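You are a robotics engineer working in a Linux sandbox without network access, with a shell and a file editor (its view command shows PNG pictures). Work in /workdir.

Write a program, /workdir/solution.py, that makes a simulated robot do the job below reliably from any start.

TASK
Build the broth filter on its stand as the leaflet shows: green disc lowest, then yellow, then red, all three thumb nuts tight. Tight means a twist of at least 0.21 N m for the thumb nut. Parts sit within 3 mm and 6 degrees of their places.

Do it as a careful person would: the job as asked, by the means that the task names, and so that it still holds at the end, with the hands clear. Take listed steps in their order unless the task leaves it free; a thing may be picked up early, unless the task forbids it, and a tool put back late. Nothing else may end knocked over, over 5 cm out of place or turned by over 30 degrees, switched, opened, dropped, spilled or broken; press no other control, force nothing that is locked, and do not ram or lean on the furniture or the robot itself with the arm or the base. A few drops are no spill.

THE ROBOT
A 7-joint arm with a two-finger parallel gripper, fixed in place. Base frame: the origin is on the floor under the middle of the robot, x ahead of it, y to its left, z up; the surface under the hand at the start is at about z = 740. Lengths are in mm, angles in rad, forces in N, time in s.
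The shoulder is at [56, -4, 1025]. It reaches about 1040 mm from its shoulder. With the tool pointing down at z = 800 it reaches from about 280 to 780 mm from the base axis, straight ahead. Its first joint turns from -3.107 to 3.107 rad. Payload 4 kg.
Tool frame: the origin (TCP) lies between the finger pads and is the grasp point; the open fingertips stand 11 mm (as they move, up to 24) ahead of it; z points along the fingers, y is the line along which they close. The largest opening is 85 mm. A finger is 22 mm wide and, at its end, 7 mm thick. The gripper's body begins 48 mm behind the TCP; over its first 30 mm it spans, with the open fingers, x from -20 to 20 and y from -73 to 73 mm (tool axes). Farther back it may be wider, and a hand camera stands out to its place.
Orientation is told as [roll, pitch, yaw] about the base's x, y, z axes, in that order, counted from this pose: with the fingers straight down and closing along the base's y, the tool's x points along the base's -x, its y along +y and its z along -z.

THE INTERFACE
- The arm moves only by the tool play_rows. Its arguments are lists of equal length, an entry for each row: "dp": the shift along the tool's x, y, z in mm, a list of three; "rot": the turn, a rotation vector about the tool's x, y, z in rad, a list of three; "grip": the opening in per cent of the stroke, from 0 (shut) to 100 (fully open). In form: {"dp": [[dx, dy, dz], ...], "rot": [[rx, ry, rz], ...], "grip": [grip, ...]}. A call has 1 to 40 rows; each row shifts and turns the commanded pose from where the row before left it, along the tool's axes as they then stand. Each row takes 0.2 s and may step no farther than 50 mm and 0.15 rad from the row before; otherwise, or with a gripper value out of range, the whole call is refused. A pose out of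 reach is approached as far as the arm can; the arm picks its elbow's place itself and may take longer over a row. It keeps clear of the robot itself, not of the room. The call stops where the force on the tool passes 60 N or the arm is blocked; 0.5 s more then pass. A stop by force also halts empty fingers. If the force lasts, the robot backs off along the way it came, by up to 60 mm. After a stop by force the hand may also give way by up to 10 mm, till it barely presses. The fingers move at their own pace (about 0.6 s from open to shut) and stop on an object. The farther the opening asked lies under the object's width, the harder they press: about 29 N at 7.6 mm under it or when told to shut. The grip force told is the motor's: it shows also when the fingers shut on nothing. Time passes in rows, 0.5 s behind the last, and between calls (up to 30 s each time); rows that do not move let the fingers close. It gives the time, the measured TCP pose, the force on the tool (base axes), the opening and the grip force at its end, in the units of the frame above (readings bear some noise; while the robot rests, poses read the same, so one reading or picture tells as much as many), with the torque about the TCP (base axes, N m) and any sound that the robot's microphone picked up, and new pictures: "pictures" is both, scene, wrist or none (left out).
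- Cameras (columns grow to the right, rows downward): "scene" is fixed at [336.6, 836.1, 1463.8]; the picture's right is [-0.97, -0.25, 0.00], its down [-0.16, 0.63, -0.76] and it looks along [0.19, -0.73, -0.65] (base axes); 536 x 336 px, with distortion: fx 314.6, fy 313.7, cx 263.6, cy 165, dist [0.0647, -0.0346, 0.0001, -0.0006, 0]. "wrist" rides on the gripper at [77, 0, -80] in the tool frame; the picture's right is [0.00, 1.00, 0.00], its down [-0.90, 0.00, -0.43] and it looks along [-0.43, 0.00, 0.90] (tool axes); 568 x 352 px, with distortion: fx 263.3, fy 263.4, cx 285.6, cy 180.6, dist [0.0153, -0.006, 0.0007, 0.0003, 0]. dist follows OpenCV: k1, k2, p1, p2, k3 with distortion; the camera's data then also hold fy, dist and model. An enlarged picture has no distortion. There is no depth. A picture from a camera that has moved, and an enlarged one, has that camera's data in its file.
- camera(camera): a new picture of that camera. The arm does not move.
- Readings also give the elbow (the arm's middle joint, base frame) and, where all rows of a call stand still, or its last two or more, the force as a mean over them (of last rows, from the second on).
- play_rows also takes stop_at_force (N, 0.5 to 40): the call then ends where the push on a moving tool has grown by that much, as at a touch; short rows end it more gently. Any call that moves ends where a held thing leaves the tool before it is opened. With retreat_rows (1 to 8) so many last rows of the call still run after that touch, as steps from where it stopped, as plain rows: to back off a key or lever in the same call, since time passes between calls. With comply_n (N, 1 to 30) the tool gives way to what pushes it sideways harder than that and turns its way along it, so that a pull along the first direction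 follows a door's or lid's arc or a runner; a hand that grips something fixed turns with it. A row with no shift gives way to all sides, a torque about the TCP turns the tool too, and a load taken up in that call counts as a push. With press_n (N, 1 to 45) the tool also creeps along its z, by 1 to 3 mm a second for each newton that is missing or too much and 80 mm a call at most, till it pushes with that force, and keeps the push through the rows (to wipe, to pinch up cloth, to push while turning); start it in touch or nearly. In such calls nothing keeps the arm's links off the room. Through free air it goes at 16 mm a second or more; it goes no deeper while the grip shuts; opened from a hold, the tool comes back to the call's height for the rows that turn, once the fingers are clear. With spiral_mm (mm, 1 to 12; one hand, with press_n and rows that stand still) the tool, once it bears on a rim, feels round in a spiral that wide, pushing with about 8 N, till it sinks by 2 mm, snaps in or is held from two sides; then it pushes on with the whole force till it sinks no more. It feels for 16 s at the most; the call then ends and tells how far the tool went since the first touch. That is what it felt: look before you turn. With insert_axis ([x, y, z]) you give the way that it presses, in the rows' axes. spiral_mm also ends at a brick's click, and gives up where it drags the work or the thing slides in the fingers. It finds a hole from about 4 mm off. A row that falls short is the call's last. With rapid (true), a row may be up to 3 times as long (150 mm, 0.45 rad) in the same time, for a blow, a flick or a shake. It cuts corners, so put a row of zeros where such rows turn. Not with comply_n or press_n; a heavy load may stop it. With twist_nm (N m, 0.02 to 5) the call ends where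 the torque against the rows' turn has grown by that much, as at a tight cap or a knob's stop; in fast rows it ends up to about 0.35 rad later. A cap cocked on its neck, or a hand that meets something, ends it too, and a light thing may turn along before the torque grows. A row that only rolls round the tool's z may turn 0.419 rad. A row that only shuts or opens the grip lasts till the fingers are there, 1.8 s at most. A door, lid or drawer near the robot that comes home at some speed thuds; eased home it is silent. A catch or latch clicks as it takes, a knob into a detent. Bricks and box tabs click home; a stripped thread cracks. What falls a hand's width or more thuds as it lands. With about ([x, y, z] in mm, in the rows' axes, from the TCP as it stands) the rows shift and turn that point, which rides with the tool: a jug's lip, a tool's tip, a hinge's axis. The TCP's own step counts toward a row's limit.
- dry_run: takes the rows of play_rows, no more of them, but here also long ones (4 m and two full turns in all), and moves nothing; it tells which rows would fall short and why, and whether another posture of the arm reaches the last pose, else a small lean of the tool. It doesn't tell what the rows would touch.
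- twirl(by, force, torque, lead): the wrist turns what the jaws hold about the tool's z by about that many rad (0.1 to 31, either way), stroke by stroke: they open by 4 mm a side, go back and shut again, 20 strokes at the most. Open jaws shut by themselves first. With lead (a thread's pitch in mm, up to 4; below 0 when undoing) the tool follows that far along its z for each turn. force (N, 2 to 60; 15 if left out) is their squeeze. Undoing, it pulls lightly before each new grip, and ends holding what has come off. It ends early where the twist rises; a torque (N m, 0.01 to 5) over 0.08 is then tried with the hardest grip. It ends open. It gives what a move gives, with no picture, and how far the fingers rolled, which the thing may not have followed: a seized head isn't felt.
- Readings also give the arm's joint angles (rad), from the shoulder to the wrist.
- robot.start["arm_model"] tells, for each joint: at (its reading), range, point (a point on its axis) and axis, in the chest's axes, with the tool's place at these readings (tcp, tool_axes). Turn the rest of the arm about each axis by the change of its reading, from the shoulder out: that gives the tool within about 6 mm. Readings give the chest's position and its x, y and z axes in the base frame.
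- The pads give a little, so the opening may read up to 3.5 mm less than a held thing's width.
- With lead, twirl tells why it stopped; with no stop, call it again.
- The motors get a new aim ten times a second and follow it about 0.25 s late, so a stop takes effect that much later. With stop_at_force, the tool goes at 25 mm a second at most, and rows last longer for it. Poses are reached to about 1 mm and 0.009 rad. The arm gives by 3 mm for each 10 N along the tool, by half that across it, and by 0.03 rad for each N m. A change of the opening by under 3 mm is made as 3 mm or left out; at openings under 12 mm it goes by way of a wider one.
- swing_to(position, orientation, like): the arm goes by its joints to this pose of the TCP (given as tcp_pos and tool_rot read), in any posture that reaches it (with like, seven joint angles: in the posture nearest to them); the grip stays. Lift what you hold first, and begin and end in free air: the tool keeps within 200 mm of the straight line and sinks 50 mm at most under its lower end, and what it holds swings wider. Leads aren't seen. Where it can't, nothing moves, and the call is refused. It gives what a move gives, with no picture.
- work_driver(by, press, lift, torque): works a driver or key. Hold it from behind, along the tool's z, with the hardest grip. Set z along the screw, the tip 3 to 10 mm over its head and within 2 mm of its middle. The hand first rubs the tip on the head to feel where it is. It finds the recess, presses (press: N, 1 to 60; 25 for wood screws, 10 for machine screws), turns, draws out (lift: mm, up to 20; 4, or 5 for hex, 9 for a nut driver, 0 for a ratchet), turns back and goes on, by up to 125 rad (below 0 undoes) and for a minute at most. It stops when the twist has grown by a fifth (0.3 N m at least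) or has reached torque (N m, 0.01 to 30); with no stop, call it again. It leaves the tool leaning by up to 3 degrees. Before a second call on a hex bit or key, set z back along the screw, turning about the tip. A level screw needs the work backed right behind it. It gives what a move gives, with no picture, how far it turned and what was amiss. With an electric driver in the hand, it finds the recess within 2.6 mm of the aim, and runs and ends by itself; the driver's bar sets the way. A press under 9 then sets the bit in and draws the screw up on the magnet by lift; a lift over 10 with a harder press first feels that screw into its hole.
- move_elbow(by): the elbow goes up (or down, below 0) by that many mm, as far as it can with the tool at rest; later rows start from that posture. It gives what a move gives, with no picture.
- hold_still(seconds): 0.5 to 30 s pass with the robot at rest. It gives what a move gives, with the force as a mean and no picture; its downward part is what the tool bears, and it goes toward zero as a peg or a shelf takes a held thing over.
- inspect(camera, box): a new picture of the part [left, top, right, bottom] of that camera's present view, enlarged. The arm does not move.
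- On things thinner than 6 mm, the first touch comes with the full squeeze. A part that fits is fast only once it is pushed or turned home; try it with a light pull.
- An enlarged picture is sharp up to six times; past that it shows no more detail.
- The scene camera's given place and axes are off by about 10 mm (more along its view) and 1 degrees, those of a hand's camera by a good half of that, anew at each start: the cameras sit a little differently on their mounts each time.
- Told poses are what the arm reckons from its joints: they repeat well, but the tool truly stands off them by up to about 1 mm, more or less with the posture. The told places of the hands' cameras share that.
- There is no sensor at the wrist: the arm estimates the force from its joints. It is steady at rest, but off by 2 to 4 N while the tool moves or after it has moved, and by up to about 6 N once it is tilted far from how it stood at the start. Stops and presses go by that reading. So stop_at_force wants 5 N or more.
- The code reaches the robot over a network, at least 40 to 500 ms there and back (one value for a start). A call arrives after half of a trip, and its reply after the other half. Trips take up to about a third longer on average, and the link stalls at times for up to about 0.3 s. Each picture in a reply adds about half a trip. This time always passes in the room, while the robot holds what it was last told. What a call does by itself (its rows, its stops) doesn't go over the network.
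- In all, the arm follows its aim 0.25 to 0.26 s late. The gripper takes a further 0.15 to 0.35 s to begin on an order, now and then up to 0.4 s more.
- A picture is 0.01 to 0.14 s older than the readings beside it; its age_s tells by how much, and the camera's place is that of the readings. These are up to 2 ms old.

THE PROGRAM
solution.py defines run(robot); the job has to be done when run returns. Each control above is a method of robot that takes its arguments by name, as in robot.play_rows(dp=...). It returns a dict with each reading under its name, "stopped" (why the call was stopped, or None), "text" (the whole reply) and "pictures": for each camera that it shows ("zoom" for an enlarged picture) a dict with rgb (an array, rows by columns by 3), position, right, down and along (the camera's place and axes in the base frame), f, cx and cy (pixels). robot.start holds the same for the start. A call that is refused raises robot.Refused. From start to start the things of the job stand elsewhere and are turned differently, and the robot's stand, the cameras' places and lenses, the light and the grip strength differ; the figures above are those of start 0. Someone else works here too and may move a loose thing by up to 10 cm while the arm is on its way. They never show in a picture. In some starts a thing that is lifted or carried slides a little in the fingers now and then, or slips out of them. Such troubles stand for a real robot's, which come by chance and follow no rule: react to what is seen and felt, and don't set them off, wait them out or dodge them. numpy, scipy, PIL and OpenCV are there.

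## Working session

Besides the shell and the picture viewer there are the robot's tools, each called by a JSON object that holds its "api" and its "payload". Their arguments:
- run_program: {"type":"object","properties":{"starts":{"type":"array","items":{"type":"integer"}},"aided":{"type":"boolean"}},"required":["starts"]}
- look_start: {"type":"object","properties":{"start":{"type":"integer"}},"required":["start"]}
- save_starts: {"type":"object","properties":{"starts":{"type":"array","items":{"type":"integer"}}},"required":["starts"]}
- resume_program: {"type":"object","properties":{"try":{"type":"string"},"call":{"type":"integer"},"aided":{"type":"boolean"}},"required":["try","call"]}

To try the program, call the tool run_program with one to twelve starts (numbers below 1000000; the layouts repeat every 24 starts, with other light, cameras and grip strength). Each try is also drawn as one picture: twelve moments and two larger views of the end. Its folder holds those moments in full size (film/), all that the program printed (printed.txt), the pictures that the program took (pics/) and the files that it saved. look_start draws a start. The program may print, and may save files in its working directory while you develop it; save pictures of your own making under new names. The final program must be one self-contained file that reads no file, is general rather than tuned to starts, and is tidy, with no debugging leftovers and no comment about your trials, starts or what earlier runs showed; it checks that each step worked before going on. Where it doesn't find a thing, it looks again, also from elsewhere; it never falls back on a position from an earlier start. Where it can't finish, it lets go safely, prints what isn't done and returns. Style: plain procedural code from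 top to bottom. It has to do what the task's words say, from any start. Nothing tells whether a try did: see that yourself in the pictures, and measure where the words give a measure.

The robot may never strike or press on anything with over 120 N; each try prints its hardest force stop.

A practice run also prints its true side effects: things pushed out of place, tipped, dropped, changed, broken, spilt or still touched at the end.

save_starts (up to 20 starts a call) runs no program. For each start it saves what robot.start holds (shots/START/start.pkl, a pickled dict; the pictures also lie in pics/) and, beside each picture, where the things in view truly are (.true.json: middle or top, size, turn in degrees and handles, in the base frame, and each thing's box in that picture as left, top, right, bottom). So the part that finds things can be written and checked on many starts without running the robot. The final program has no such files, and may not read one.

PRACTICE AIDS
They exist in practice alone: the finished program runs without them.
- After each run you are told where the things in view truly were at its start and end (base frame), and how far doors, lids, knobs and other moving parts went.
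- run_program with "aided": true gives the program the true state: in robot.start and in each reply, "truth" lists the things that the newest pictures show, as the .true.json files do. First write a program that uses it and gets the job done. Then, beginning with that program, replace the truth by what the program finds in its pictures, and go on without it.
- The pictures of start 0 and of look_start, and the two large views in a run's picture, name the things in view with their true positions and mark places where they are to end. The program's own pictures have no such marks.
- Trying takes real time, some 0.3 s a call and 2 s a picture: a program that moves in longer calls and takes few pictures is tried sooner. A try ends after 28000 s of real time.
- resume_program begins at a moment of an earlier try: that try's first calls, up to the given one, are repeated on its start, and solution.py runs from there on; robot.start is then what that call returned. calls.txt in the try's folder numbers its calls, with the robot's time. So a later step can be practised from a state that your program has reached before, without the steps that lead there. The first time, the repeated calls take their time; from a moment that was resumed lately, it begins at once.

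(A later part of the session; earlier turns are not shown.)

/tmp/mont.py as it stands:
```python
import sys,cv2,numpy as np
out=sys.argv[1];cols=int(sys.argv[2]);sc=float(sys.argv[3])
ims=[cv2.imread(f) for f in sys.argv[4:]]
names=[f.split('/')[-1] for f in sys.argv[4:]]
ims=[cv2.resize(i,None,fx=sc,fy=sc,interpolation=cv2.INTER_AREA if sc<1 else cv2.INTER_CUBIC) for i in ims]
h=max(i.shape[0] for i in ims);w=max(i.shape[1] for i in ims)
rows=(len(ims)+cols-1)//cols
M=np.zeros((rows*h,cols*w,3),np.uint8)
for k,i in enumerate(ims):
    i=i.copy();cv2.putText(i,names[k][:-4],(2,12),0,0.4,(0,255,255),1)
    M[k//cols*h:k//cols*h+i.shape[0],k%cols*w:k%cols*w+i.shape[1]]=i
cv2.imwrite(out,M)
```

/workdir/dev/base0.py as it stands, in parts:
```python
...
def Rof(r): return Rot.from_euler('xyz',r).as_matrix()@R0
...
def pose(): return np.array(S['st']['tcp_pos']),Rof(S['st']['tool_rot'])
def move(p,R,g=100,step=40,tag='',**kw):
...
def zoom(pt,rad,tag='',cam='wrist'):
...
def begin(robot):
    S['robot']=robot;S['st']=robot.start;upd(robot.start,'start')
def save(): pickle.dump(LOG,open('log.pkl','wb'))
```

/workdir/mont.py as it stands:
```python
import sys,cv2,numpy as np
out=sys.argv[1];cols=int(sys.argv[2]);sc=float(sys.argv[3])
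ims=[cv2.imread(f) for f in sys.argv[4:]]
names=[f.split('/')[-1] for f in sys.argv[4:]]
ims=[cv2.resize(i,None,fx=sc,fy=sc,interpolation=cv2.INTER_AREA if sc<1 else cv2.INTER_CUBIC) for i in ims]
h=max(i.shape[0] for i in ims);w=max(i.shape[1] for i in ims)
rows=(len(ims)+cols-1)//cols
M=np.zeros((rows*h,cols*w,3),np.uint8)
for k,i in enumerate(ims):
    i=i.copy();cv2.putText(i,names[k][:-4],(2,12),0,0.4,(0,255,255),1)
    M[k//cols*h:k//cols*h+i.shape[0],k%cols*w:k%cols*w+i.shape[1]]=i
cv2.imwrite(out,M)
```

{"api": "run_program", "payload": {"starts": [0], "aided": true}}

```text
start 0: the program ran to its end; ended at 73 s after 68 calls; force stops 0; side effects: none; picture: runs/005_start0/film.png
truly, at the start (base frame, mm): filter stand middle [581.0, 57.0, 874.0], turned -178.0 degrees; steel beaker middle [401.0, 19.0, 781.0], turned 17.0 degrees; funnel plate middle [416.0, -136.0, 753.0], turned -86.0 degrees; seal ring middle [370.0, 211.0, 749.0], turned 172.0 degrees; fine filter disc middle [498.0, 454.0, 753.0], turned -90.0 degrees; seal ring middle [510.0, 344.0, 749.0], turned -98.0 degrees; medium filter disc middle [486.0, 243.0, 753.0], turned -90.0 degrees; seal ring middle [394.0, 429.0, 749.0], turned -101.0 degrees; coarse filter disc middle [644.0, 214.0, 753.0], turned -175.0 degrees; seal ring middle [666.0, 464.0, 749.0], turned -105.0 degrees; filter hopper middle [611.0, -128.0, 769.0], turned -87.0 degrees; long sleeve middle [401.0, -345.0, 794.0], turned -96.0 degrees; thick washer middle [516.0, -463.0, 744.0], turned 78.0 degrees; long sleeve middle [455.0, -351.0, 794.0], turned -96.0 degrees; thick washer middle [392.0, -419.0, 744.0], turned -171.0 degrees; long sleeve middle [510.0, -357.0, 794.0], turned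 -96.0 degrees
truly, at the end (base frame, mm): filter stand middle [581.0, 57.0, 874.0], turned -178.0 degrees; steel beaker middle [401.0, 19.0, 781.0], turned 17.0 degrees; seal ring middle [370.0, 211.0, 749.0], turned 172.0 degrees; fine filter disc middle [498.0, 454.0, 753.0], turned -90.0 degrees; seal ring middle [510.0, 344.0, 749.0], turned -98.0 degrees; medium filter disc middle [486.0, 243.0, 753.0], turned -90.0 degrees; seal ring middle [394.0, 429.0, 749.0], turned -101.0 degrees; coarse filter disc middle [644.0, 214.0, 753.0], turned -175.0 degrees; seal ring middle [666.0, 464.0, 749.0], turned -105.0 degrees; long sleeve middle [401.0, -345.0, 794.0], turned -96.0 degrees; thick washer middle [516.0, -463.0, 744.0], turned 78.0 degrees; long sleeve middle [455.0, -351.0, 794.0], turned -96.0 degrees; thick washer middle [392.0, -419.0, 744.0], turned -171.0 degrees; long sleeve middle [510.0, -357.0, 794.0], turned -96.0 degrees; thick washer middle [662.0, -351.0, 744.0], turned 165.0 degrees; thumb nut middle [630.0, -297.0, 748.0], turned -65.0 degrees
03.0, -284.5, 910.6] [-0.007, -0.002, 3.0]
z10 [403.2, -284.5, 900.3] [-0.007, -0.002, 3.0]
move  [ 400. -200. 1090.] err [0.4 1.3 0. ] [-0.003 -0.002 -0.   ] None [-2.1, -1.2, 0.8] 85.1 [-0.883, 0.225, -0.454, 1.487, 0.101, 1.45, 0.286]
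move  [ 350.  200. 1090.] err [-1.2 -0.2 -1. ] [-0.003  0.    -0.001] None [-2.6, -1.0, 1.0] 85.1 [-0.178, 0.185, -0.937, 1.595, 0.152, 1.44, -0.913]
move  [ 400.  330. 1090.] err [ 0.4 -1.7  1.8] [ 0.     0.    -0.003] None [-1.9, -1.0, -0.1] 85.1 [0.291, 0.506, -0.845, 1.204, 0.372, 1.583, -1.21]
time_s: 56.6 tcp_pos: [529.4, 452.1, 1155.1] tool_rot: [-1.5 [0.565, 0.689, -0.874, 1.895, 2.276, 1.538, -2.965]
zoom side [172, 50, 354, 231] 1.84 times; it has an f, cx and cy of its own (332, 536, 3)
move  [ 529.3  452.4 1154.5] err [1.2 0.2 0.6] [-0.677 -0.178  0.001] None [-4.0, 1.8, -0.6] 85.1 [0.391, 1.349, -1.733, 1.892, 2.925, 2.051, -3.061]
move  [ 529.3  452.4 1154.5] err [3.4 0.3 1.5] [-0.624 -0.17   0.009] None [-2.4, 2.4, -1.8] 85.1 [0.389, 1.384, -1.772, 1.894, 2.971, 2.047, -3.06]
zoom front [172, 50, 354, 231] 1.84 times; it has an f, cx and cy of its own (332, 536, 3)
move  [ 529.3  452.4 1154.5] err [5.  1.  1.6] [-0.558 -0.153  0.008] None [-2.9, 0.6, -1.0] 64.0 [0.4, 1.428, -1.817, 1.89, 3.028, 2.054, -3.063]
move  [ 529.3  452.4 1154.5] err [5.6 1.3 2.6] [-0.509 -0.134  0.019] None [-3.9, 1.4, -1.7] 64.0 [0.405, 1.456, -1.861, 1.892, 3.058, 2.051, -3.061]
zoom front [172, 50, 354, 231] 1.84 times; it has an f, cx and cy of its own (332, 536, 3)
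move  [ 529.3  452.4 1154.5] err [6.1 0.9 3.5] [-0.498 -0.123  0.021] None [-1.4, 0.9, 0.3] 16.8 [0.407, 1.456, -1.873, 1.887, 3.051, 2.053, -3.067]
move  [ 529.3  452.4 1154.5] err [5.7 1.4 3.5] [-0.486 -0.113  0.031] None [-2.8, 2.5, -0.1] 16.8 [0.407, 1.457, -1.885, 1.888, 3.046, 2.049, -3.072]
zoom front [172, 50, 354, 231] 1.84 times; it has an f, cx and cy of its own (332, 536, 3)
move  [ 529.3  452.4 1154.5] err [5.8 0.7 5.1] [-0.478 -0.112  0.03 ] None [-2.4, 1.3, -2.1] 0.0 [0.408, 1.468, -1.899, 1.89, 3.058, 2.051, -3.063]
move  [ 529.3  452.4 1154.5] err [5.7 0.7 5.2] [-0.472 -0.1    0.033] None [-1.4, 1.1, 0.0] 0.0 [0.412, 1.468, -1.909, 1.887, 3.051, 2.054, -3.065]
zoom front [172, 50, 354, 231] 1.84 times; it has an f, cx and cy of its own (332, 536, 3)
time_s: 73.2 tcp_pos: [529.0, 452.1, 1154.5] tool_rot: [1.57 [0.55, 0.709, -0.904, 1.897, 2.292, 1.564, -1.386]
zoom front2 [172, 50, 354, 231] 1.84 times; it has an f, cx and cy of its own (332, 536, 3)
```

```bash
cd /workdir; R=runs/$(ls runs | tail -1); cut -c1-105 $R/printed.txt; cat > dev/grid.py <<'EOF'
import sys,pickle,numpy as np,cv2
from scipy.spatial.transform import Rotation as Rot
R0=np.diag([-1.,1,-1])
L=pickle.load(open(sys.argv[1]+'/log.pkl','rb'));outs=[]
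for tag,r,st in L:
    if 'zoom' in r.get('pictures',{}):
        c=r['pictures']['zoom'];R=Rot.from_euler('xyz',st['tool_rot']).as_matrix()@R0;p=np.array(st['tcp_pos'])
        ax=0 if tag=='side' else 1
        zz,aa=np.meshgrid(np.arange(-260,40,0.4),np.arange(115,-85,-0.4))
        P=p+zz[...,None]*R[:,2]+aa[...,None]*R[:,ax]-c['position']
        d=P@c['along'];u=c['f']*(P@c['right'])/d+c['cx'];v=c['f']*(P@c['down'])/d+c['cy']
        im=cv2.remap(c['rgb'],u.astype('f4'),v.astype('f4'),cv2.INTER_CUBIC)
        im=(255*(im/255.)**0.6).astype('u1')[...,::-1].copy()
        for z in range(-260,40,20):
            x=int((z+260)/.4);cv2.putText(im,str(z),(x,10),0,.35,(0,255,255))
            for a in range(-80,115,20): cv2.circle(im,(x,int((115-a)/.4)),1,(0,0,255),-1)
        for a in range(-80,115,20): cv2.putText(im,str(a),(0,int((115-a)/.4)),0,.35,(0,255,255))
        outs.append(im)
outs=[outs[i] for i in (0,1,3,5)]
cv2.imwrite('/tmp/a.png',np.vstack([np.hstack(outs[:2]),np.hstack(outs[2:])]))
EOF
python dev/grid.py $R
```

```text
move  [ 361. -287. 1090.] err [ 0.8  0.2 -0.2] [ 0.     0.002 -0.002] None [-0.7, 0.0, 0.0] 85.1 [-0.867,
move  [ 361. -287. 1090.] err [-0.7  0.  -0.2] [-0.002 -0.002  0.002] None [-1.3, -0.4, 0.1] 85.1 [-1.049
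move fine [ 400. -287. 1000.] err [ 0.6 -0.3 -0.3] [-0.002  0.     0.   ] None [-2.9, -0.9, 0.1] 85.1 [-0
move fine [ 400. -287. 1000.] err [-0.1  1.   0. ] [-0.002 -0.002 -0.002] None [-2.1, -0.9, 0.6] 85.1 [-0
move fine [ 400. -287. 1000.] err [-0.7 -0.3  0.1] [ 0.007  0.001 -0.   ] None [-0.8, -0.9, 0.1] 85.1 [-0
move fine [ 400. -287. 1000.] err [ 0.1 -0.1  0.1] [-0.002 -0.002 -0.   ] None [-3.0, -0.5, 0.5] 85.1 [-0
move fine [ 403. -285. 1000.] err [ 0.  -0.4  0.2] [-0.002 -0.002 -0.   ] None [-2.0, -0.9, -0.2] 85.1 [-
move fine [ 403. -285. 1000.] err [-0.1 -0.4  0.2] [-0.002 -0.002 -0.   ] None [-2.0, -0.9, -0.2] 85.1 [-
move fine [ 403. -285. 1000.] err [ 0.6  1.  -0.9] [ 0.007  0.001 -0.   ] None [-3.0, -0.5, 0.9] 85.1 [-0
move fine [ 403. -285. 1000.] err [ 0.  -0.6  0.3] [-0.004  0.008  0.   ] None [-2.9, -1.8, 1.3] 85.1 [-0
move fine [ 403. -285.  980.] err [-0.7  0.1  0.1] [-0.002 -0.002 -0.   ] None [-1.7, -2.5, 2.2] 85.1 [-0
move fine [ 403. -285.  980.] err [ 0.9 -0.3  0.2] [ 0.003 -0.    -0.   ] None [-1.3, -1.0, -0.4] 85.1 [-
move fine [ 403. -285.  980.] err [ 0.1  0.2 -0.4] [-0.002 -0.002 -0.   ] None [-2.7, -1.9, 0.6] 85.1 [-0
move fine [ 403. -285.  980.] err [0.  0.1 0. ] [-0.002 -0.002 -0.   ] None [-2.9, -1.9, 0.5] 85.1 [-0.97
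move fine [ 403.5 -285.   980. ] err [-0.4 -0.1  0.1] [0.007 0.001 0.001] None [-3.1, -0.3, 0.5] 85.1 [-0
move fine [ 403.5 -285.   980. ] err [-0.4  0.2 -0.2] [-0.002 -0.002 -0.   ] None [-3.9, -0.3, -0.1] 85.1
move fine [ 403.5 -285.   980. ] err [0.4 0.4 0.1] [-0.002 -0.002 -0.   ] None [-0.6, -0.9, 1.7] 85.1 [-0
move fine [ 403.5 -285.   980. ] err [-0.1 -0.8 -0.1] [-0.002 -0.002 -0.   ] None [-0.6, -0.8, 1.2] 85.1 
move fine [ 403.5 -284.5  980. ] err [0.5 0.5 0.4] [ 0.005  0.008 -0.   ] None [-3.8, -1.7, 0.8] 85.1 [-0
move fine [ 403.5 -284.5  980. ] err [-1.   0.4  0.3] [-0.002 -0.002 -0.   ] None [-0.7, -1.7, 0.1] 85.1 
move fine [ 403.5 -284.5  980. ] err [ 0.5 -0.3 -0.8] [-0.002 -0.002 -0.   ] None [-1.2, -0.6, -0.5] 85.1
move fine [ 403.5 -284.5  980. ] err [ 0.6 -0.6  0.8] [ 0.005 -0.001 -0.   ] None [-0.3, -1.4, 0.4] 85.1 
zero [403.8, -284.8, 980.3] [-0.007, -0.002, 3.0]
zero [403.8, -284.8, 980.3] [-0.007, -0.002, 3.0]
zero [403.8, -284.8, 980.3] [-0.007, -0.002, 3.0]
x.2 [403.8, -284.8, 980.3] [-0.007, -0.002, 3.0]
x.2 [403.8, -284.9, 980.3] [-0.007, -0.002, 3.0]
x.2 [403.8, -284.9, 980.3] [-0.007, -0.002, 3.0]
x.2 [403.8, -284.8, 980.3] [-0.007, -0.002, 3.0]
x.2 [403.8, -284.8, 980.3] [-0.007, -0.002, 3.0]
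x.2 [405.1, -284.7, 980.5] [-0.007, -0.002, 3.0]
x.2 [405.0, -284.7, 980.4] [-0.007, -0.002, 3.0]
x.2 [405.0, -284.7, 980.5] [-0.007, -0.002, 3.0]
-x.2 [405.0, -284.7, 980.4] [-0.007, -0.002, 3.0]
-x.2 [405.0, -284.7, 980.4] [-0.007, -0.002, 3.0]
-x.2 [405.0, -284.7, 980.4] [-0.007, -0.002, 3.0]
-x.2 [404.1, -284.9, 980.2] [-0.007, -0.002, 3.0]
-x.2 [403.9, -285.1, 980.4] [-0.007, -0.002, 3.0]
-x.2 [403.9, -285.1, 980.3] [-0.007, -0.002, 3.0]
-x.2 [403.9, -285.1, 980.3] [-0.007, -0.002, 3.0]
-x.2 [403.9, -285.1, 980.4] [-0.007, -0.002, 3.0]
z10 [403.7, -285.1, 970.5] [-0.007, -0.002, 3.0]
z10 [403.7, -284.7, 960.3] [-0.007, -0.002, 3.0]
z10 [403.6, -284.9, 950.4] [-0.007, -0.002, 3.0]
z10 [403.8, -284.8, 940.1] [-0.007, -0.002, 3.0]
z10 [403.9, -284.8, 930.8] [-0.007, -0.002, 3.0]
z10 [403.5, -283.9, 920.4] [-0.007, -0.002, 3.0]
z10 [403.0, -284.5, 910.6] [-0.007, -0.002, 3.0]
z10 [403.2, -284.5, 900.3] [-0.007, -0.002, 3.0]
move  [ 400. -200. 1090.] err [0.4 1.3 0. ] [-0.003 -0.002 -0.   ] None [-2.1, -1.2, 0.8] 85.1 [-0.883, 0
move  [ 350.  200. 1090.] err [-1.2 -0.2 -1. ] [-0.003  0.    -0.001] None [-2.6, -1.0, 1.0] 85.1 [-0.178
move  [ 400.  330. 1090.] err [ 0.4 -1.7  1.8] [ 0.     0.    -0.003] None [-1.9, -1.0, -0.1] 85.1 [0.291
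time_s: 56.6 tcp_pos: [529.4, 452.1, 1155.1] tool_rot: [-1.5 [0.565, 0.689, -0.874, 1.895, 2.276, 1.538, 
zoom side [172, 50, 354, 231] 1.84 times; it has an f, cx and cy of its own (332, 536, 3)
move  [ 529.3  452.4 1154.5] err [1.2 0.2 0.6] [-0.677 -0.178  0.001] None [-4.0, 1.8, -0.6] 85.1 [0.391,
move  [ 529.3  452.4 1154.5] err [3.4 0.3 1.5] [-0.624 -0.17   0.009] None [-2.4, 2.4, -1.8] 85.1 [0.389,
zoom front [172, 50, 354, 231] 1.84 times; it has an f, cx and cy of its own (332, 536, 3)
move  [ 529.3  452.4 1154.5] err [5.  1.  1.6] [-0.558 -0.153  0.008] None [-2.9, 0.6, -1.0] 64.0 [0.4, 1
move  [ 529.3  452.4 1154.5] err [5.6 1.3 2.6] [-0.509 -0.134  0.019] None [-3.9, 1.4, -1.7] 64.0 [0.405,
zoom front [172, 50, 354, 231] 1.84 times; it has an f, cx and cy of its own (332, 536, 3)
move  [ 529.3  452.4 1154.5] err [6.1 0.9 3.5] [-0.498 -0.123  0.021] None [-1.4, 0.9, 0.3] 16.8 [0.407, 
move  [ 529.3  452.4 1154.5] err [5.7 1.4 3.5] [-0.486 -0.113  0.031] None [-2.8, 2.5, -0.1] 16.8 [0.407,
zoom front [172, 50, 354, 231] 1.84 times; it has an f, cx and cy of its own (332, 536, 3)
move  [ 529.3  452.4 1154.5] err [5.8 0.7 5.1] [-0.478 -0.112  0.03 ] None [-2.4, 1.3, -2.1] 0.0 [0.408, 
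move  [ 529.3  452.4 1154.5] err [5.7 0.7 5.2] [-0.472 -0.1    0.033] None [-1.4, 1.1, 0.0] 0.0 [0.412, 1
zoom front [172, 50, 354, 231] 1.84 times; it has an f, cx and cy of its own (332, 536, 3)
time_s: 73.2 tcp_pos: [529.0, 452.1, 1154.5] tool_rot: [1.57 [0.55, 0.709, -0.904, 1.897, 2.292, 1.564, -
zoom front2 [172, 50, 354, 231] 1.84 times; it has an f, cx and cy of its own (332, 536, 3)
```

View /tmp/a.png

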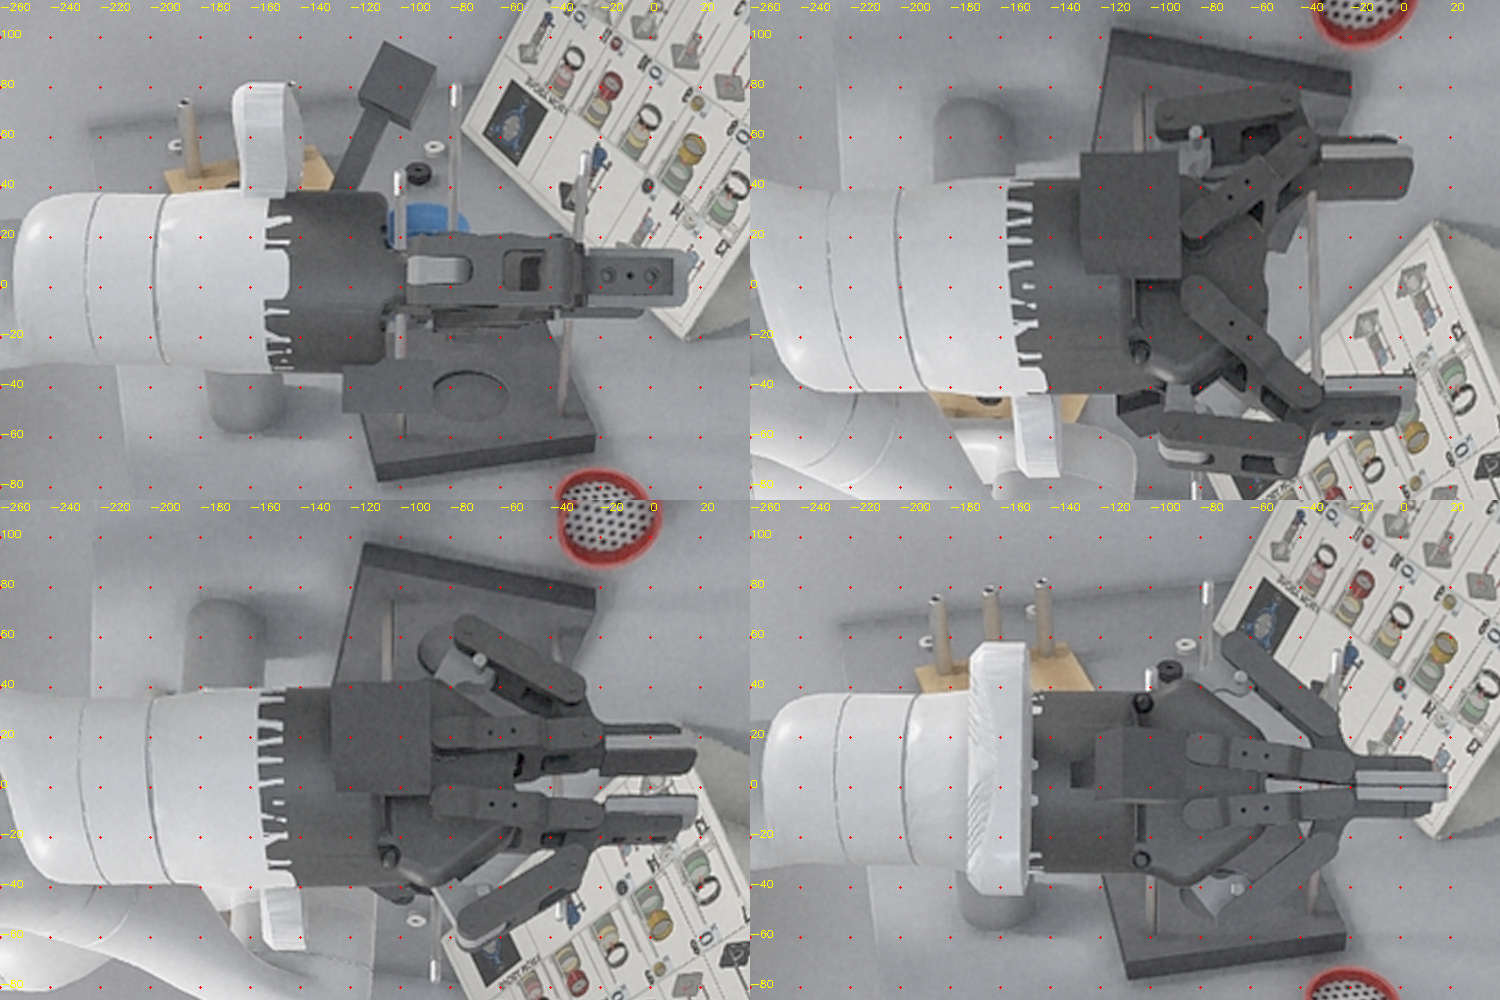

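```bash
cd /workdir
cat > dev/e3.py <<'EOF'
def frame(z,x):
    z=np.array(z,float);z/=np.linalg.norm(z);x=np.array(x,float);x=x-z*(x@z);x/=np.linalg.norm(x)
    return np.array([x,np.cross(z,x),z]).T
def run(robot):
    begin(robot)
    move([361,-287,1090],Rof([0,0,1.5]))
    R=Rof([0,0,3.0]);move([361,-287,1090],R)
    def at(tag,pt,yaw,tilt,d,rad,high=None,full=False,off=0):
        # camera axis through pt; yaw as tool yaw; tilt>0 leans so that the camera goes lower
        R=Rot.from_euler('z',yaw).as_matrix()@Rot.from_euler('y',-tilt).as_matrix()@R0
        a=R@[-.428,0,.9038]
        p=np.array(pt)-a*d-R@[77,off,-80.]
        if high:
            p0,Ra=pose();move([p0[0],p0[1],high],Ra);move([p[0],p[1],high],R)
        move(p,R,tag=tag,**({'pictures':'wrist'} if full else {}))
        for pp,rr in (rad if isinstance(rad,list) else [(pt,rad)]): zoom(pp,rr,tag)
    F=[416,-136,755]
    for yaw in (3.0,2.0,1.0,0.4): at('funnel',F,yaw,0,230,85,full=True)
    at('funnel',F,0.8,0.5,230,[(F,85),(F,40)])
    at('funnel',F,1.4,0.7,260,[(F,85),(F,40)])
    at('funnel',F,1.4,-0.43,230,[(F,85),(F,40)])
    H=[611,-128,770]
    at('hopper',H,1.2,-0.43,260,85)
    at('hopper',H,1.2,0,250,85)
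    at('hopper',H,0.7,0.5,250,85)
    at('hopper',H,0.7,0.8,280,[(H,85),(H,50)])
    at('beaker',[401,19,781],1.3,0.6,280,55)
    C=[581,57,1000]
    rods=[[581+76*np.cos(a),57+76*np.sin(a),1003] for a in np.radians([-88,32,152])]
    move([400,-150,1080],Rof([0,0,1.2]))
    at('stand',C,1.2,0.5,260,[(C,95)]+[(r,20) for r in rods],full=True)
    move([450,0,1100],Rof([0,0,2]))
    at('stand',C,3.0,-0.43,200,[(C,95),([581,57,754],110)]+[(r,20) for r in rods],full=True)
    at('stand',[581,57,900],4.5,0,330,[([581,57,754],110)]+[(r,20) for r in rods],full=True)
    move([450,330,1080],Rof([0,0,4.5]))
    G=[510,344,750]
    at('ring',G,4.5,-0.43,190,45)
    at('ring',G,4.5,0,190,45)
    at('ring',G,4.7,0.4,190,45)
    D=[498,454,755]
    at('disc',D,4.7,0.3,190,42)
    at('disc',D,4.7,-0.43,190,42)
    save()
EOF
cat dev/base0.py dev/e3.py > solution.py
```

```text
(no output)
```

{"api": "run_program", "payload": {"starts": [0]}}

```text
start 0: the program ran to its end; ended at 58 s after 59 calls; force stops 0; side effects: none; picture: runs/006_start0/film.png
truly, at the start (base frame, mm): filter stand middle [581.0, 57.0, 874.0], turned -178.0 degrees; steel beaker middle [401.0, 19.0, 781.0], turned 17.0 degrees; funnel plate middle [416.0, -136.0, 753.0], turned -86.0 degrees; seal ring middle [370.0, 211.0, 749.0], turned 172.0 degrees; fine filter disc middle [498.0, 454.0, 753.0], turned -90.0 degrees; seal ring middle [510.0, 344.0, 749.0], turned -98.0 degrees; medium filter disc middle [486.0, 243.0, 753.0], turned -90.0 degrees; seal ring middle [394.0, 429.0, 749.0], turned -101.0 degrees; coarse filter disc middle [644.0, 214.0, 753.0], turned -175.0 degrees; seal ring middle [666.0, 464.0, 749.0], turned -105.0 degrees; filter hopper middle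 [611.0, -128.0, 769.0], turned -87.0 degrees; long sleeve middle [401.0, -345.0, 794.0], turned -96.0 degrees; thick washer middle [516.0, -463.0, 744.0], turned 78.0 degrees; long sleeve middle [455.0, -351.0, 794.0], turned -96.0 degrees; thick washer middle [392.0, -419.0, 744.0], turned -171.0 degrees; long sleeve middle [510.0, -357.0, 794.0], turned -96.0 degrees
truly, at the end (base frame, mm): filter stand middle [632.0, 33.0, 874.0], turned -146.0 degrees; steel beaker middle [401.0, 19.0, 781.0], turned 17.0 degrees; funnel plate middle [416.0, -136.0, 753.0], turned -86.0 degrees; seal ring middle [370.0, 211.0, 749.0], turned 172.0 degrees; fine filter disc middle [498.0, 454.0, 753.0], turned -90.0 degrees; seal ring middle [510.0, 344.0, 749.0], turned -98.0 degrees; medium filter disc middle [486.0, 243.0, 753.0], turned -90.0 degrees; seal ring middle [394.0, 429.0, 749.0], turned -101.0 degrees; coarse filter disc middle [644.0, 214.0, 753.0], turned -175.0 degrees; seal ring middle [666.0, 464.0, 749.0], turned -105.0 degrees; filter hopper middle [629.0, -158.0, 769.0], turned -82.0 degrees; long sleeve middle [401.0, -345.0, 794.0], turned -96.0 degrees; long sleeve middle [455.0, -351.0, 794.0], turned -96.0 degrees; long sleeve middle [510.0, -357.0, 794.0], turned -96.0 degrees; thumb nut middle [336.0, -256.0, 748.0], turned -101.0 degrees; thumb nut middle [439.0, -285.0, 760.0], turned -134.0 degrees
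, -1.269]
move stand [ 547.2   61.8 1095.2] err [-1.   0.2 -0.7] [ 0.     0.003 -0.   ] None [-3.5, -1.6, 2.0] 85.1 [-0.433, 0.222, -0.805, 1.614, 0.412, 1.016, -0.625]
zoom stand [160, 53, 411, 304] 1.40 times; it has an f, cx and cy of its own (351, 568, 3)
zoom stand [220, 112, 350, 242] 2.70 times; it has an f, cx and cy of its own (351, 568, 3)
zoom stand [359, 134, 413, 187] 6.64 times; it has an f, cx and cy of its own (351, 568, 3)
zoom stand [192, 73, 246, 127] 6.52 times; it has an f, cx and cy of its own (351, 568, 3)
zoom stand [224, 247, 277, 301] 6.54 times; it has an f, cx and cy of its own (351, 568, 3)
move stand [ 594.5  119.8 1118.3] err [ 0.2 -0.1 -0.4] [-0.002  0.     0.003] None [-2.3, 0.2, 1.5] 85.1 [-0.115, 0.754, -1.023, 0.763, 0.654, 1.857, 0.813]
zoom stand [222, 81, 348, 207] 2.79 times; it has an f, cx and cy of its own (351, 568, 3)
zoom stand [283, 269, 322, 308] 9.07 times; it has an f, cx and cy of its own (351, 568, 3)
zoom stand [327, 151, 377, 200] 7.18 times; it has an f, cx and cy of its own (351, 568, 3)
zoom stand [177, 186, 223, 232] 7.64 times; it has an f, cx and cy of its own (351, 568, 3)
move  [ 450.  330. 1080.] err [0.8 0.3 1. ] [-0.005 -0.004 -0.001] None [-0.6, -1.2, -1.0] 85.1 [0.23, 0.674, -1.047, 1.077, 0.579, 1.669, 0.257]
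move ring [502.8 310.5 835.2] err [-0.7  0.5 -0.8] [0.007 0.008 0.001] None [0.0, 0.8, 2.0] 85.1 [-0.171, 0.916, -0.983, 1.775, 0.766, 0.56, 0.274]
zoom ring [225, 119, 350, 244] 2.81 times; it has an f, cx and cy of its own (351, 568, 3)
move ring [510.9 348.2 841.7] err [-0.3 -0.3 -0.2] [-0.006 -0.003 -0.006] None [-3.3, -0.8, 1.0] 85.1 [0.26, 0.967, -0.836, 1.304, 0.728, 1.183, 0.204]
zoom ring [222, 117, 347, 242] 2.81 times; it has an f, cx and cy of its own (351, 568, 3)
move ring [510.5 383.7 832.8] err [0.2 0.9 0.2] [ 0.008 -0.     0.003] None [-2.4, -0.7, 0.3] 85.1 [0.639, 1.19, -0.684, 0.752, 0.82, 1.702, 0.456]
zoom ring [223, 120, 347, 244] 2.83 times; it has an f, cx and cy of its own (351, 568, 3)
move disc [498.4 485.2 841.3] err [-0.4 -0.5 -1.4] [-0.009  0.     0.   ] None [-3.2, -1.9, 0.2] 85.1 [0.913, 1.415, -0.63, 0.042, 0.819, 1.939, 0.667]
zoom disc [227, 121, 344, 239] 2.98 times; it has an f, cx and cy of its own (351, 568, 3)
move disc [497.6 419.7 840.2] err [0.3 1.2 0.2] [ 0.005 -0.004 -0.002] None [-2.0, 0.0, 1.1] 85.1 [0.077, 1.002, -0.977, 1.52, 0.703, 0.703, 0.422]
zoom disc [226, 124, 342, 240] 3.03 times; it has an f, cx and cy of its own (351, 568, 3)
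```

```bash
cd /workdir; R=runs/$(ls runs | tail -1); grep move $R/printed.txt | cut -c1-100 | awk '!/None/';  python mont.py /tmp/a.png 4 0.75 $(ls $R/pics/*zoom*.png | head -20);python mont.py /tmp/b.png 4 0.75 $(ls $R/pics/*zoom*.png | tail -n +21)
```

```text
(no output)
```

View /tmp/a.png

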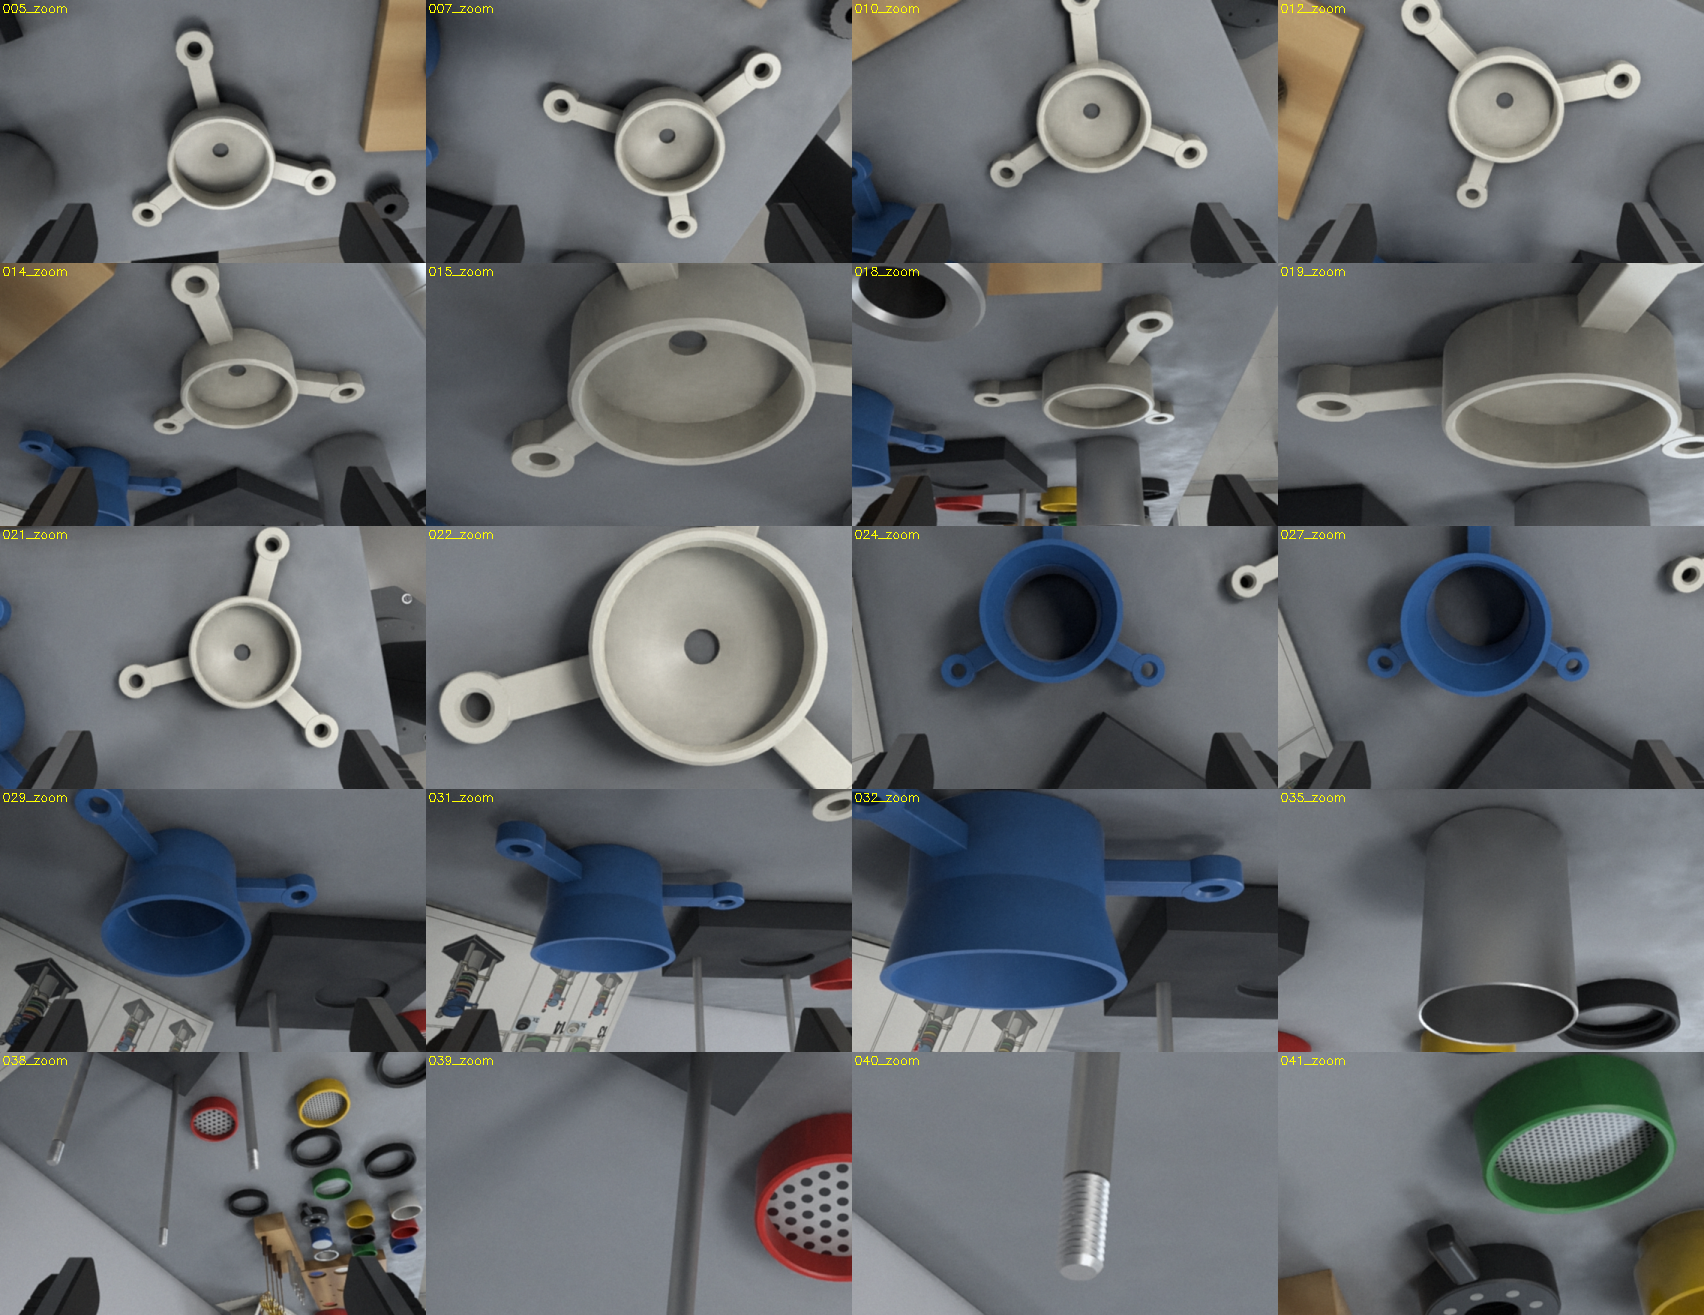

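View /tmp/b.png

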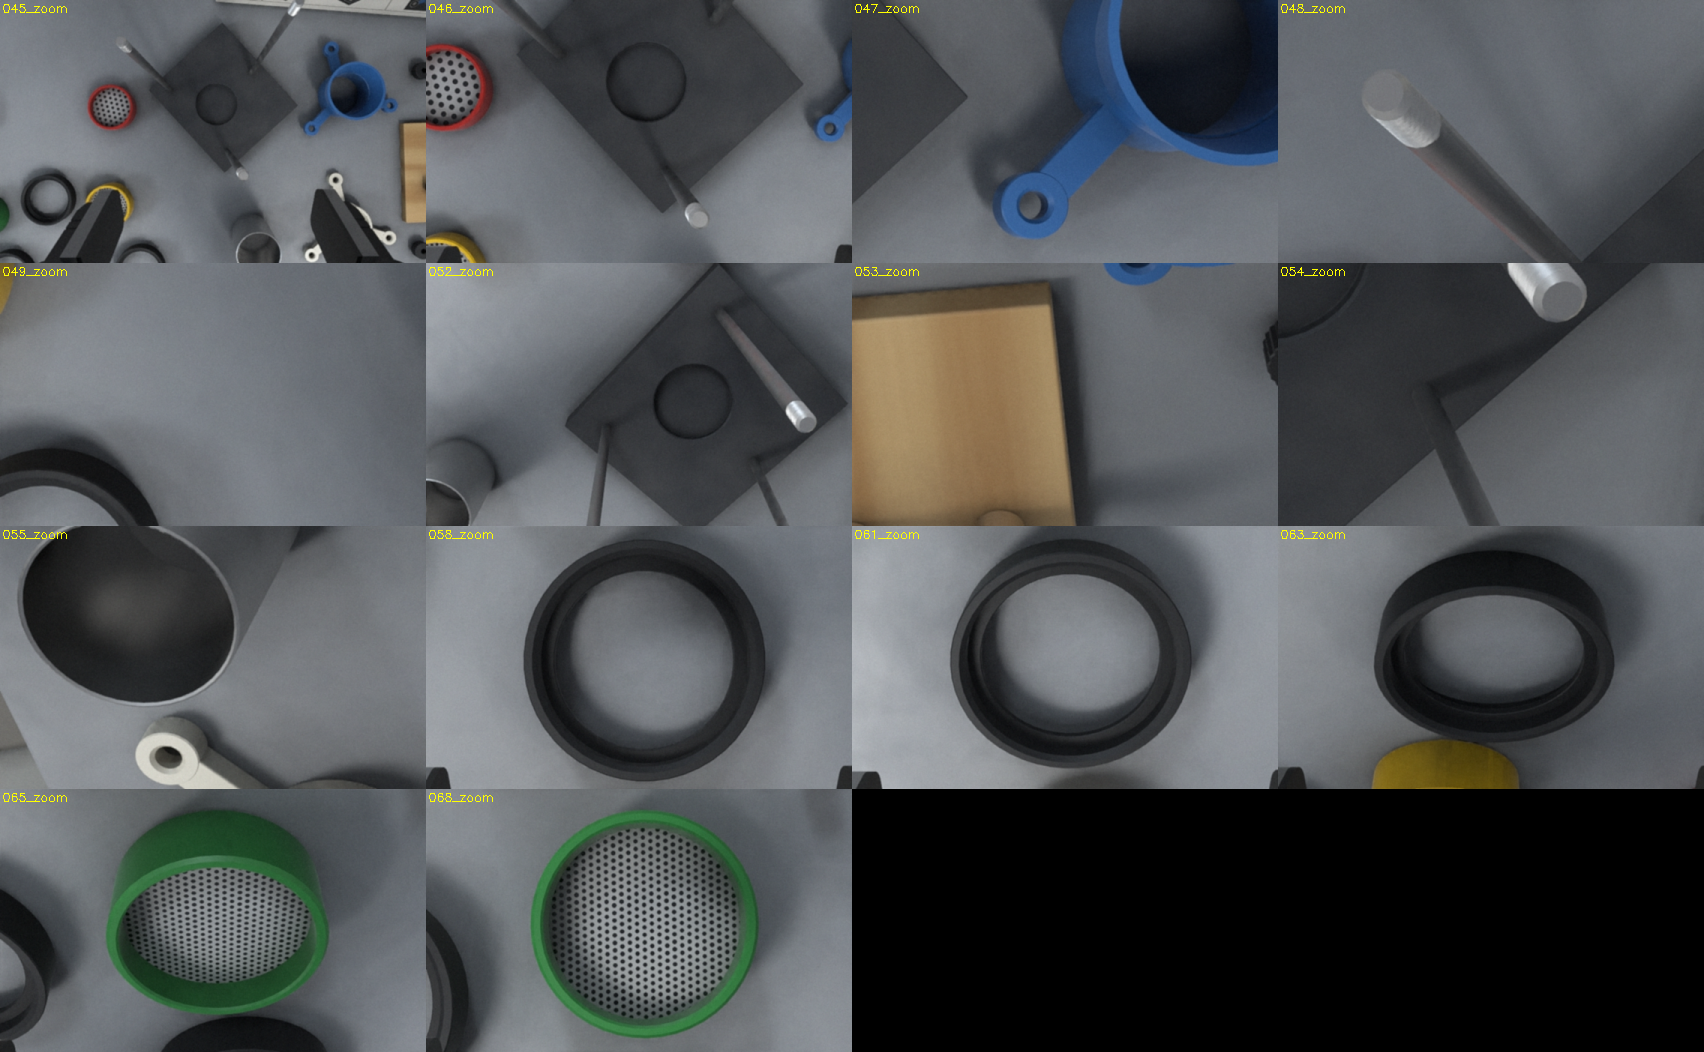

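```bash
cd /workdir; cat > dev/geo1.py <<'EOF'
import pickle,numpy as np,cv2,sys
from scipy.spatial.transform import Rotation as Rot
from scipy.optimize import least_squares
from scipy.ndimage import map_coordinates,gaussian_filter
L=pickle.load(open('runs/006_start0/log.pkl','rb'))
def mk(pic):
    img=pic['rgb'];K=np.array([[pic['f'],0,pic['cx']],[0,pic.get('fy',pic['f']),pic['cy']],[0,0,1]])
    if 'dist' in pic: img=cv2.undistort(img,K,np.array(pic['dist'],float))
    A=Rot.from_matrix(np.array([pic['right'],pic['down'],pic['along']]).T).as_matrix()
    return dict(rgb=img,K=K,A=A,o=np.array(pic['position']),g=np.log(gaussian_filter(img.astype('f4'),(.8,.8,0))+8))
V=[(t,mk(r['pictures']['zoom'])) for t,r,s in L if 'zoom' in r.get('pictures',{})]
W=[(t,mk(r['pictures']['wrist'])) for t,r,s in L if 'wrist' in r.get('pictures',{})]
def proj(v,P,c):
    A=v['A']@Rot.from_rotvec(c[3:]).as_matrix();o=v['o']+v['A']@c[:3]
    q=(P-o)@A@v['K'].T;return q[...,:2]/q[...,2:]
def circ(c,r,n=60):
    a=np.arange(n)*2*np.pi/n;return np.array(c)+r*np.stack([np.cos(a),np.sin(a),0*a],1)
def edges(v,uv,w,sign=0):
    t=np.roll(uv,-1,0)-np.roll(uv,1,0);t/=np.linalg.norm(t,axis=1)[:,None];n=np.stack([t[:,1],-t[:,0]],1)
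    n*=np.sign(((uv-uv.mean(0))*n).sum(1))[:,None]
    s=np.arange(-w-1,w+1.01,.5);X=uv[:,None]+s[None,:,None]*n[:,None]
    pr=map_coordinates(v['g'].mean(2),[X[...,1],X[...,0]],order=1,cval=np.nan)
    d=(pr[:,2:]-pr[:,:-2]);d=np.abs(d) if not sign else d*sign;ok=np.isfinite(d).all(1);d=np.nan_to_num(d)
    k=np.clip(d.argmax(1),1,d.shape[1]-2);i=np.arange(len(d));a,b,c=d[i,k-1],d[i,k],d[i,k+1]
    off=s[k+1]+.5*np.clip(.5*(a-c)/(a-2*b+c-1e-9),-1,1)
    return uv+off[:,None]*n,n,ok&(b>0.02)
if __name__=='__main__':
    # pixel convention check
    z=V[0][1];w=W[1][1]
    for dz in (0,):
        H=z['K']@np.linalg.inv(w['K']);a=cv2.warpPerspective(w['rgb'],H,(568,351),flags=cv2.INTER_CUBIC)
        print('shift',cv2.phaseCorrelate(a.mean(2),z['rgb'].mean(2),cv2.createHanningWindow((568,351),cv2.CV_64F)),z['K'][0,0]/w['K'][0,0])
    F=[v for t,v in V if t=='funnel'];F=[F[i] for i in (0,1,2,3,4,8,9)]
    def model(x):
        cx,cy,yaw,Rr,re,ze,ri,zi=x[6:]
        out=[circ([cx+Rr*np.cos(yaw+k*2*np.pi/3),cy+Rr*np.sin(yaw+k*2*np.pi/3),ze],re,40) for k in range(3)]
        return out+[circ([cx,cy,766],ri,80)]
    x=np.array([0,0,0,0,0,0,416,-136,np.radians(4),76,10.5,750,31.5,766.])
    # coarse: per-view 2D shift
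    obs=[]
    for v in F:
        G=cv2.GaussianBlur(v['g'].mean(2),(0,0),1.5);gy,gx=np.gradient(G);M=np.minimum(np.hypot(gx,gy),.06)
        uv=np.vstack([proj(v,P,x[:6]) for P in model(x)])
        best=max(((map_coordinates(M,[uv[:,1]+b,uv[:,0]+a],order=0).sum(),a,b) for a in range(-40,41) for b in range(-40,41)))
        obs.append(uv+best[1:]);print(best)
    x[:9]=least_squares(lambda y:np.concatenate([(np.vstack([proj(v,P,y[:6]) for P in model(np.r_[y,x[9:]])])-o).ravel() for v,o in zip(F,obs)]),x[:9],loss='soft_l1').x
    print(x.round(4))
    for w in (4,3,2,2,2):
        E=[[edges(v,proj(v,P,x[:6]),w) for P in model(x)] for v in F]
        def res(y): return np.concatenate([((proj(v,P,y[:6])-e[0])*e[1]).sum(1)[e[2]] for v,ee in zip(F,E) for P,e in zip(model(y),ee)])
        r=least_squares(res,x,loss='cauchy',f_scale=.5,x_scale='jac');x=r.x;print(x.round(4),np.median(abs(r.fun)))
    np.save('/tmp/cal0.npy',x)
    ims=[]
    for v in F:
        im=cv2.resize(v['rgb'][...,::-1],None,fx=1,fy=1).copy()
        for P in model(x):
            for u in proj(v,P,x[:6]): im[int(np.clip(round(u[1]),0,350)),int(np.clip(round(u[0]),0,567))]=(0,0,255)
        ims.append(im)
    cv2.imwrite('/tmp/a.png',np.vstack([np.hstack(ims[:2]),np.hstack([ims[4],ims[6]])]))
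EOF
python dev/geo1.py
```

```text
shift ((1.2578069398877005, 1.1918046612306625), 1.0702199230883438) 1.813900493733384
(np.float32(8.703002), 9, 29)
(np.float32(9.880281), 34, 8)
(np.float32(7.825197), 24, -17)
(np.float32(8.516649), 17, -33)
(np.float32(8.571123), 31, -14)
(np.float32(9.637289), 35, -2)
(np.float32(3.0836747), 38, -9)
[ 1.515100e+00  1.744500e+00 -8.900000e-01  6.900000e-03 -1.470000e-02
  7.500000e-03  4.019355e+02 -1.355429e+02  6.540000e-02  7.600000e+01
  1.050000e+01  7.500000e+02  3.150000e+01  7.660000e+02]
[-1.659200e+00  1.287700e+00  2.800100e+00  6.800000e-03  1.700000e-03
 -1.810000e-02  4.010008e+02 -1.365843e+02  9.760000e-02  7.445620e+01
  9.342000e+00  7.501805e+02  3.176200e+01  7.660000e+02] 1.6820876015551773
[-1.528700e+00  5.878000e-01  2.067500e+00  3.000000e-03  1.100000e-03
 -1.280000e-02  4.007196e+02 -1.365210e+02  9.550000e-02  7.482590e+01
  8.569800e+00  7.513225e+02  3.230280e+01  7.660000e+02] 1.3563331724555212
[-1.997000e-01  7.740000e-02  1.691600e+00  1.100000e-03 -4.200000e-03
 -9.200000e-03  4.005062e+02 -1.364613e+02  9.180000e-02  7.525990e+01
  8.272900e+00  7.515597e+02  3.238680e+01  7.660000e+02] 1.1495516501935432
[ 5.672000e-01 -1.292800e+00 -4.427100e+00 -3.700000e-03 -6.900000e-03
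 -7.900000e-03  3.998322e+02 -1.366379e+02  8.900000e-02  7.780920e+01
  8.179000e+00  7.512465e+02  3.328430e+01  7.660000e+02] 1.1138268450967002
[ 2.025700e+00 -2.053800e+00 -8.997300e+00 -6.500000e-03 -1.220000e-02
 -2.300000e-03  3.992388e+02 -1.366593e+02  8.190000e-02  7.972050e+01
  8.159400e+00  7.511892e+02  3.391460e+01  7.660000e+02] 1.126732227886638
```

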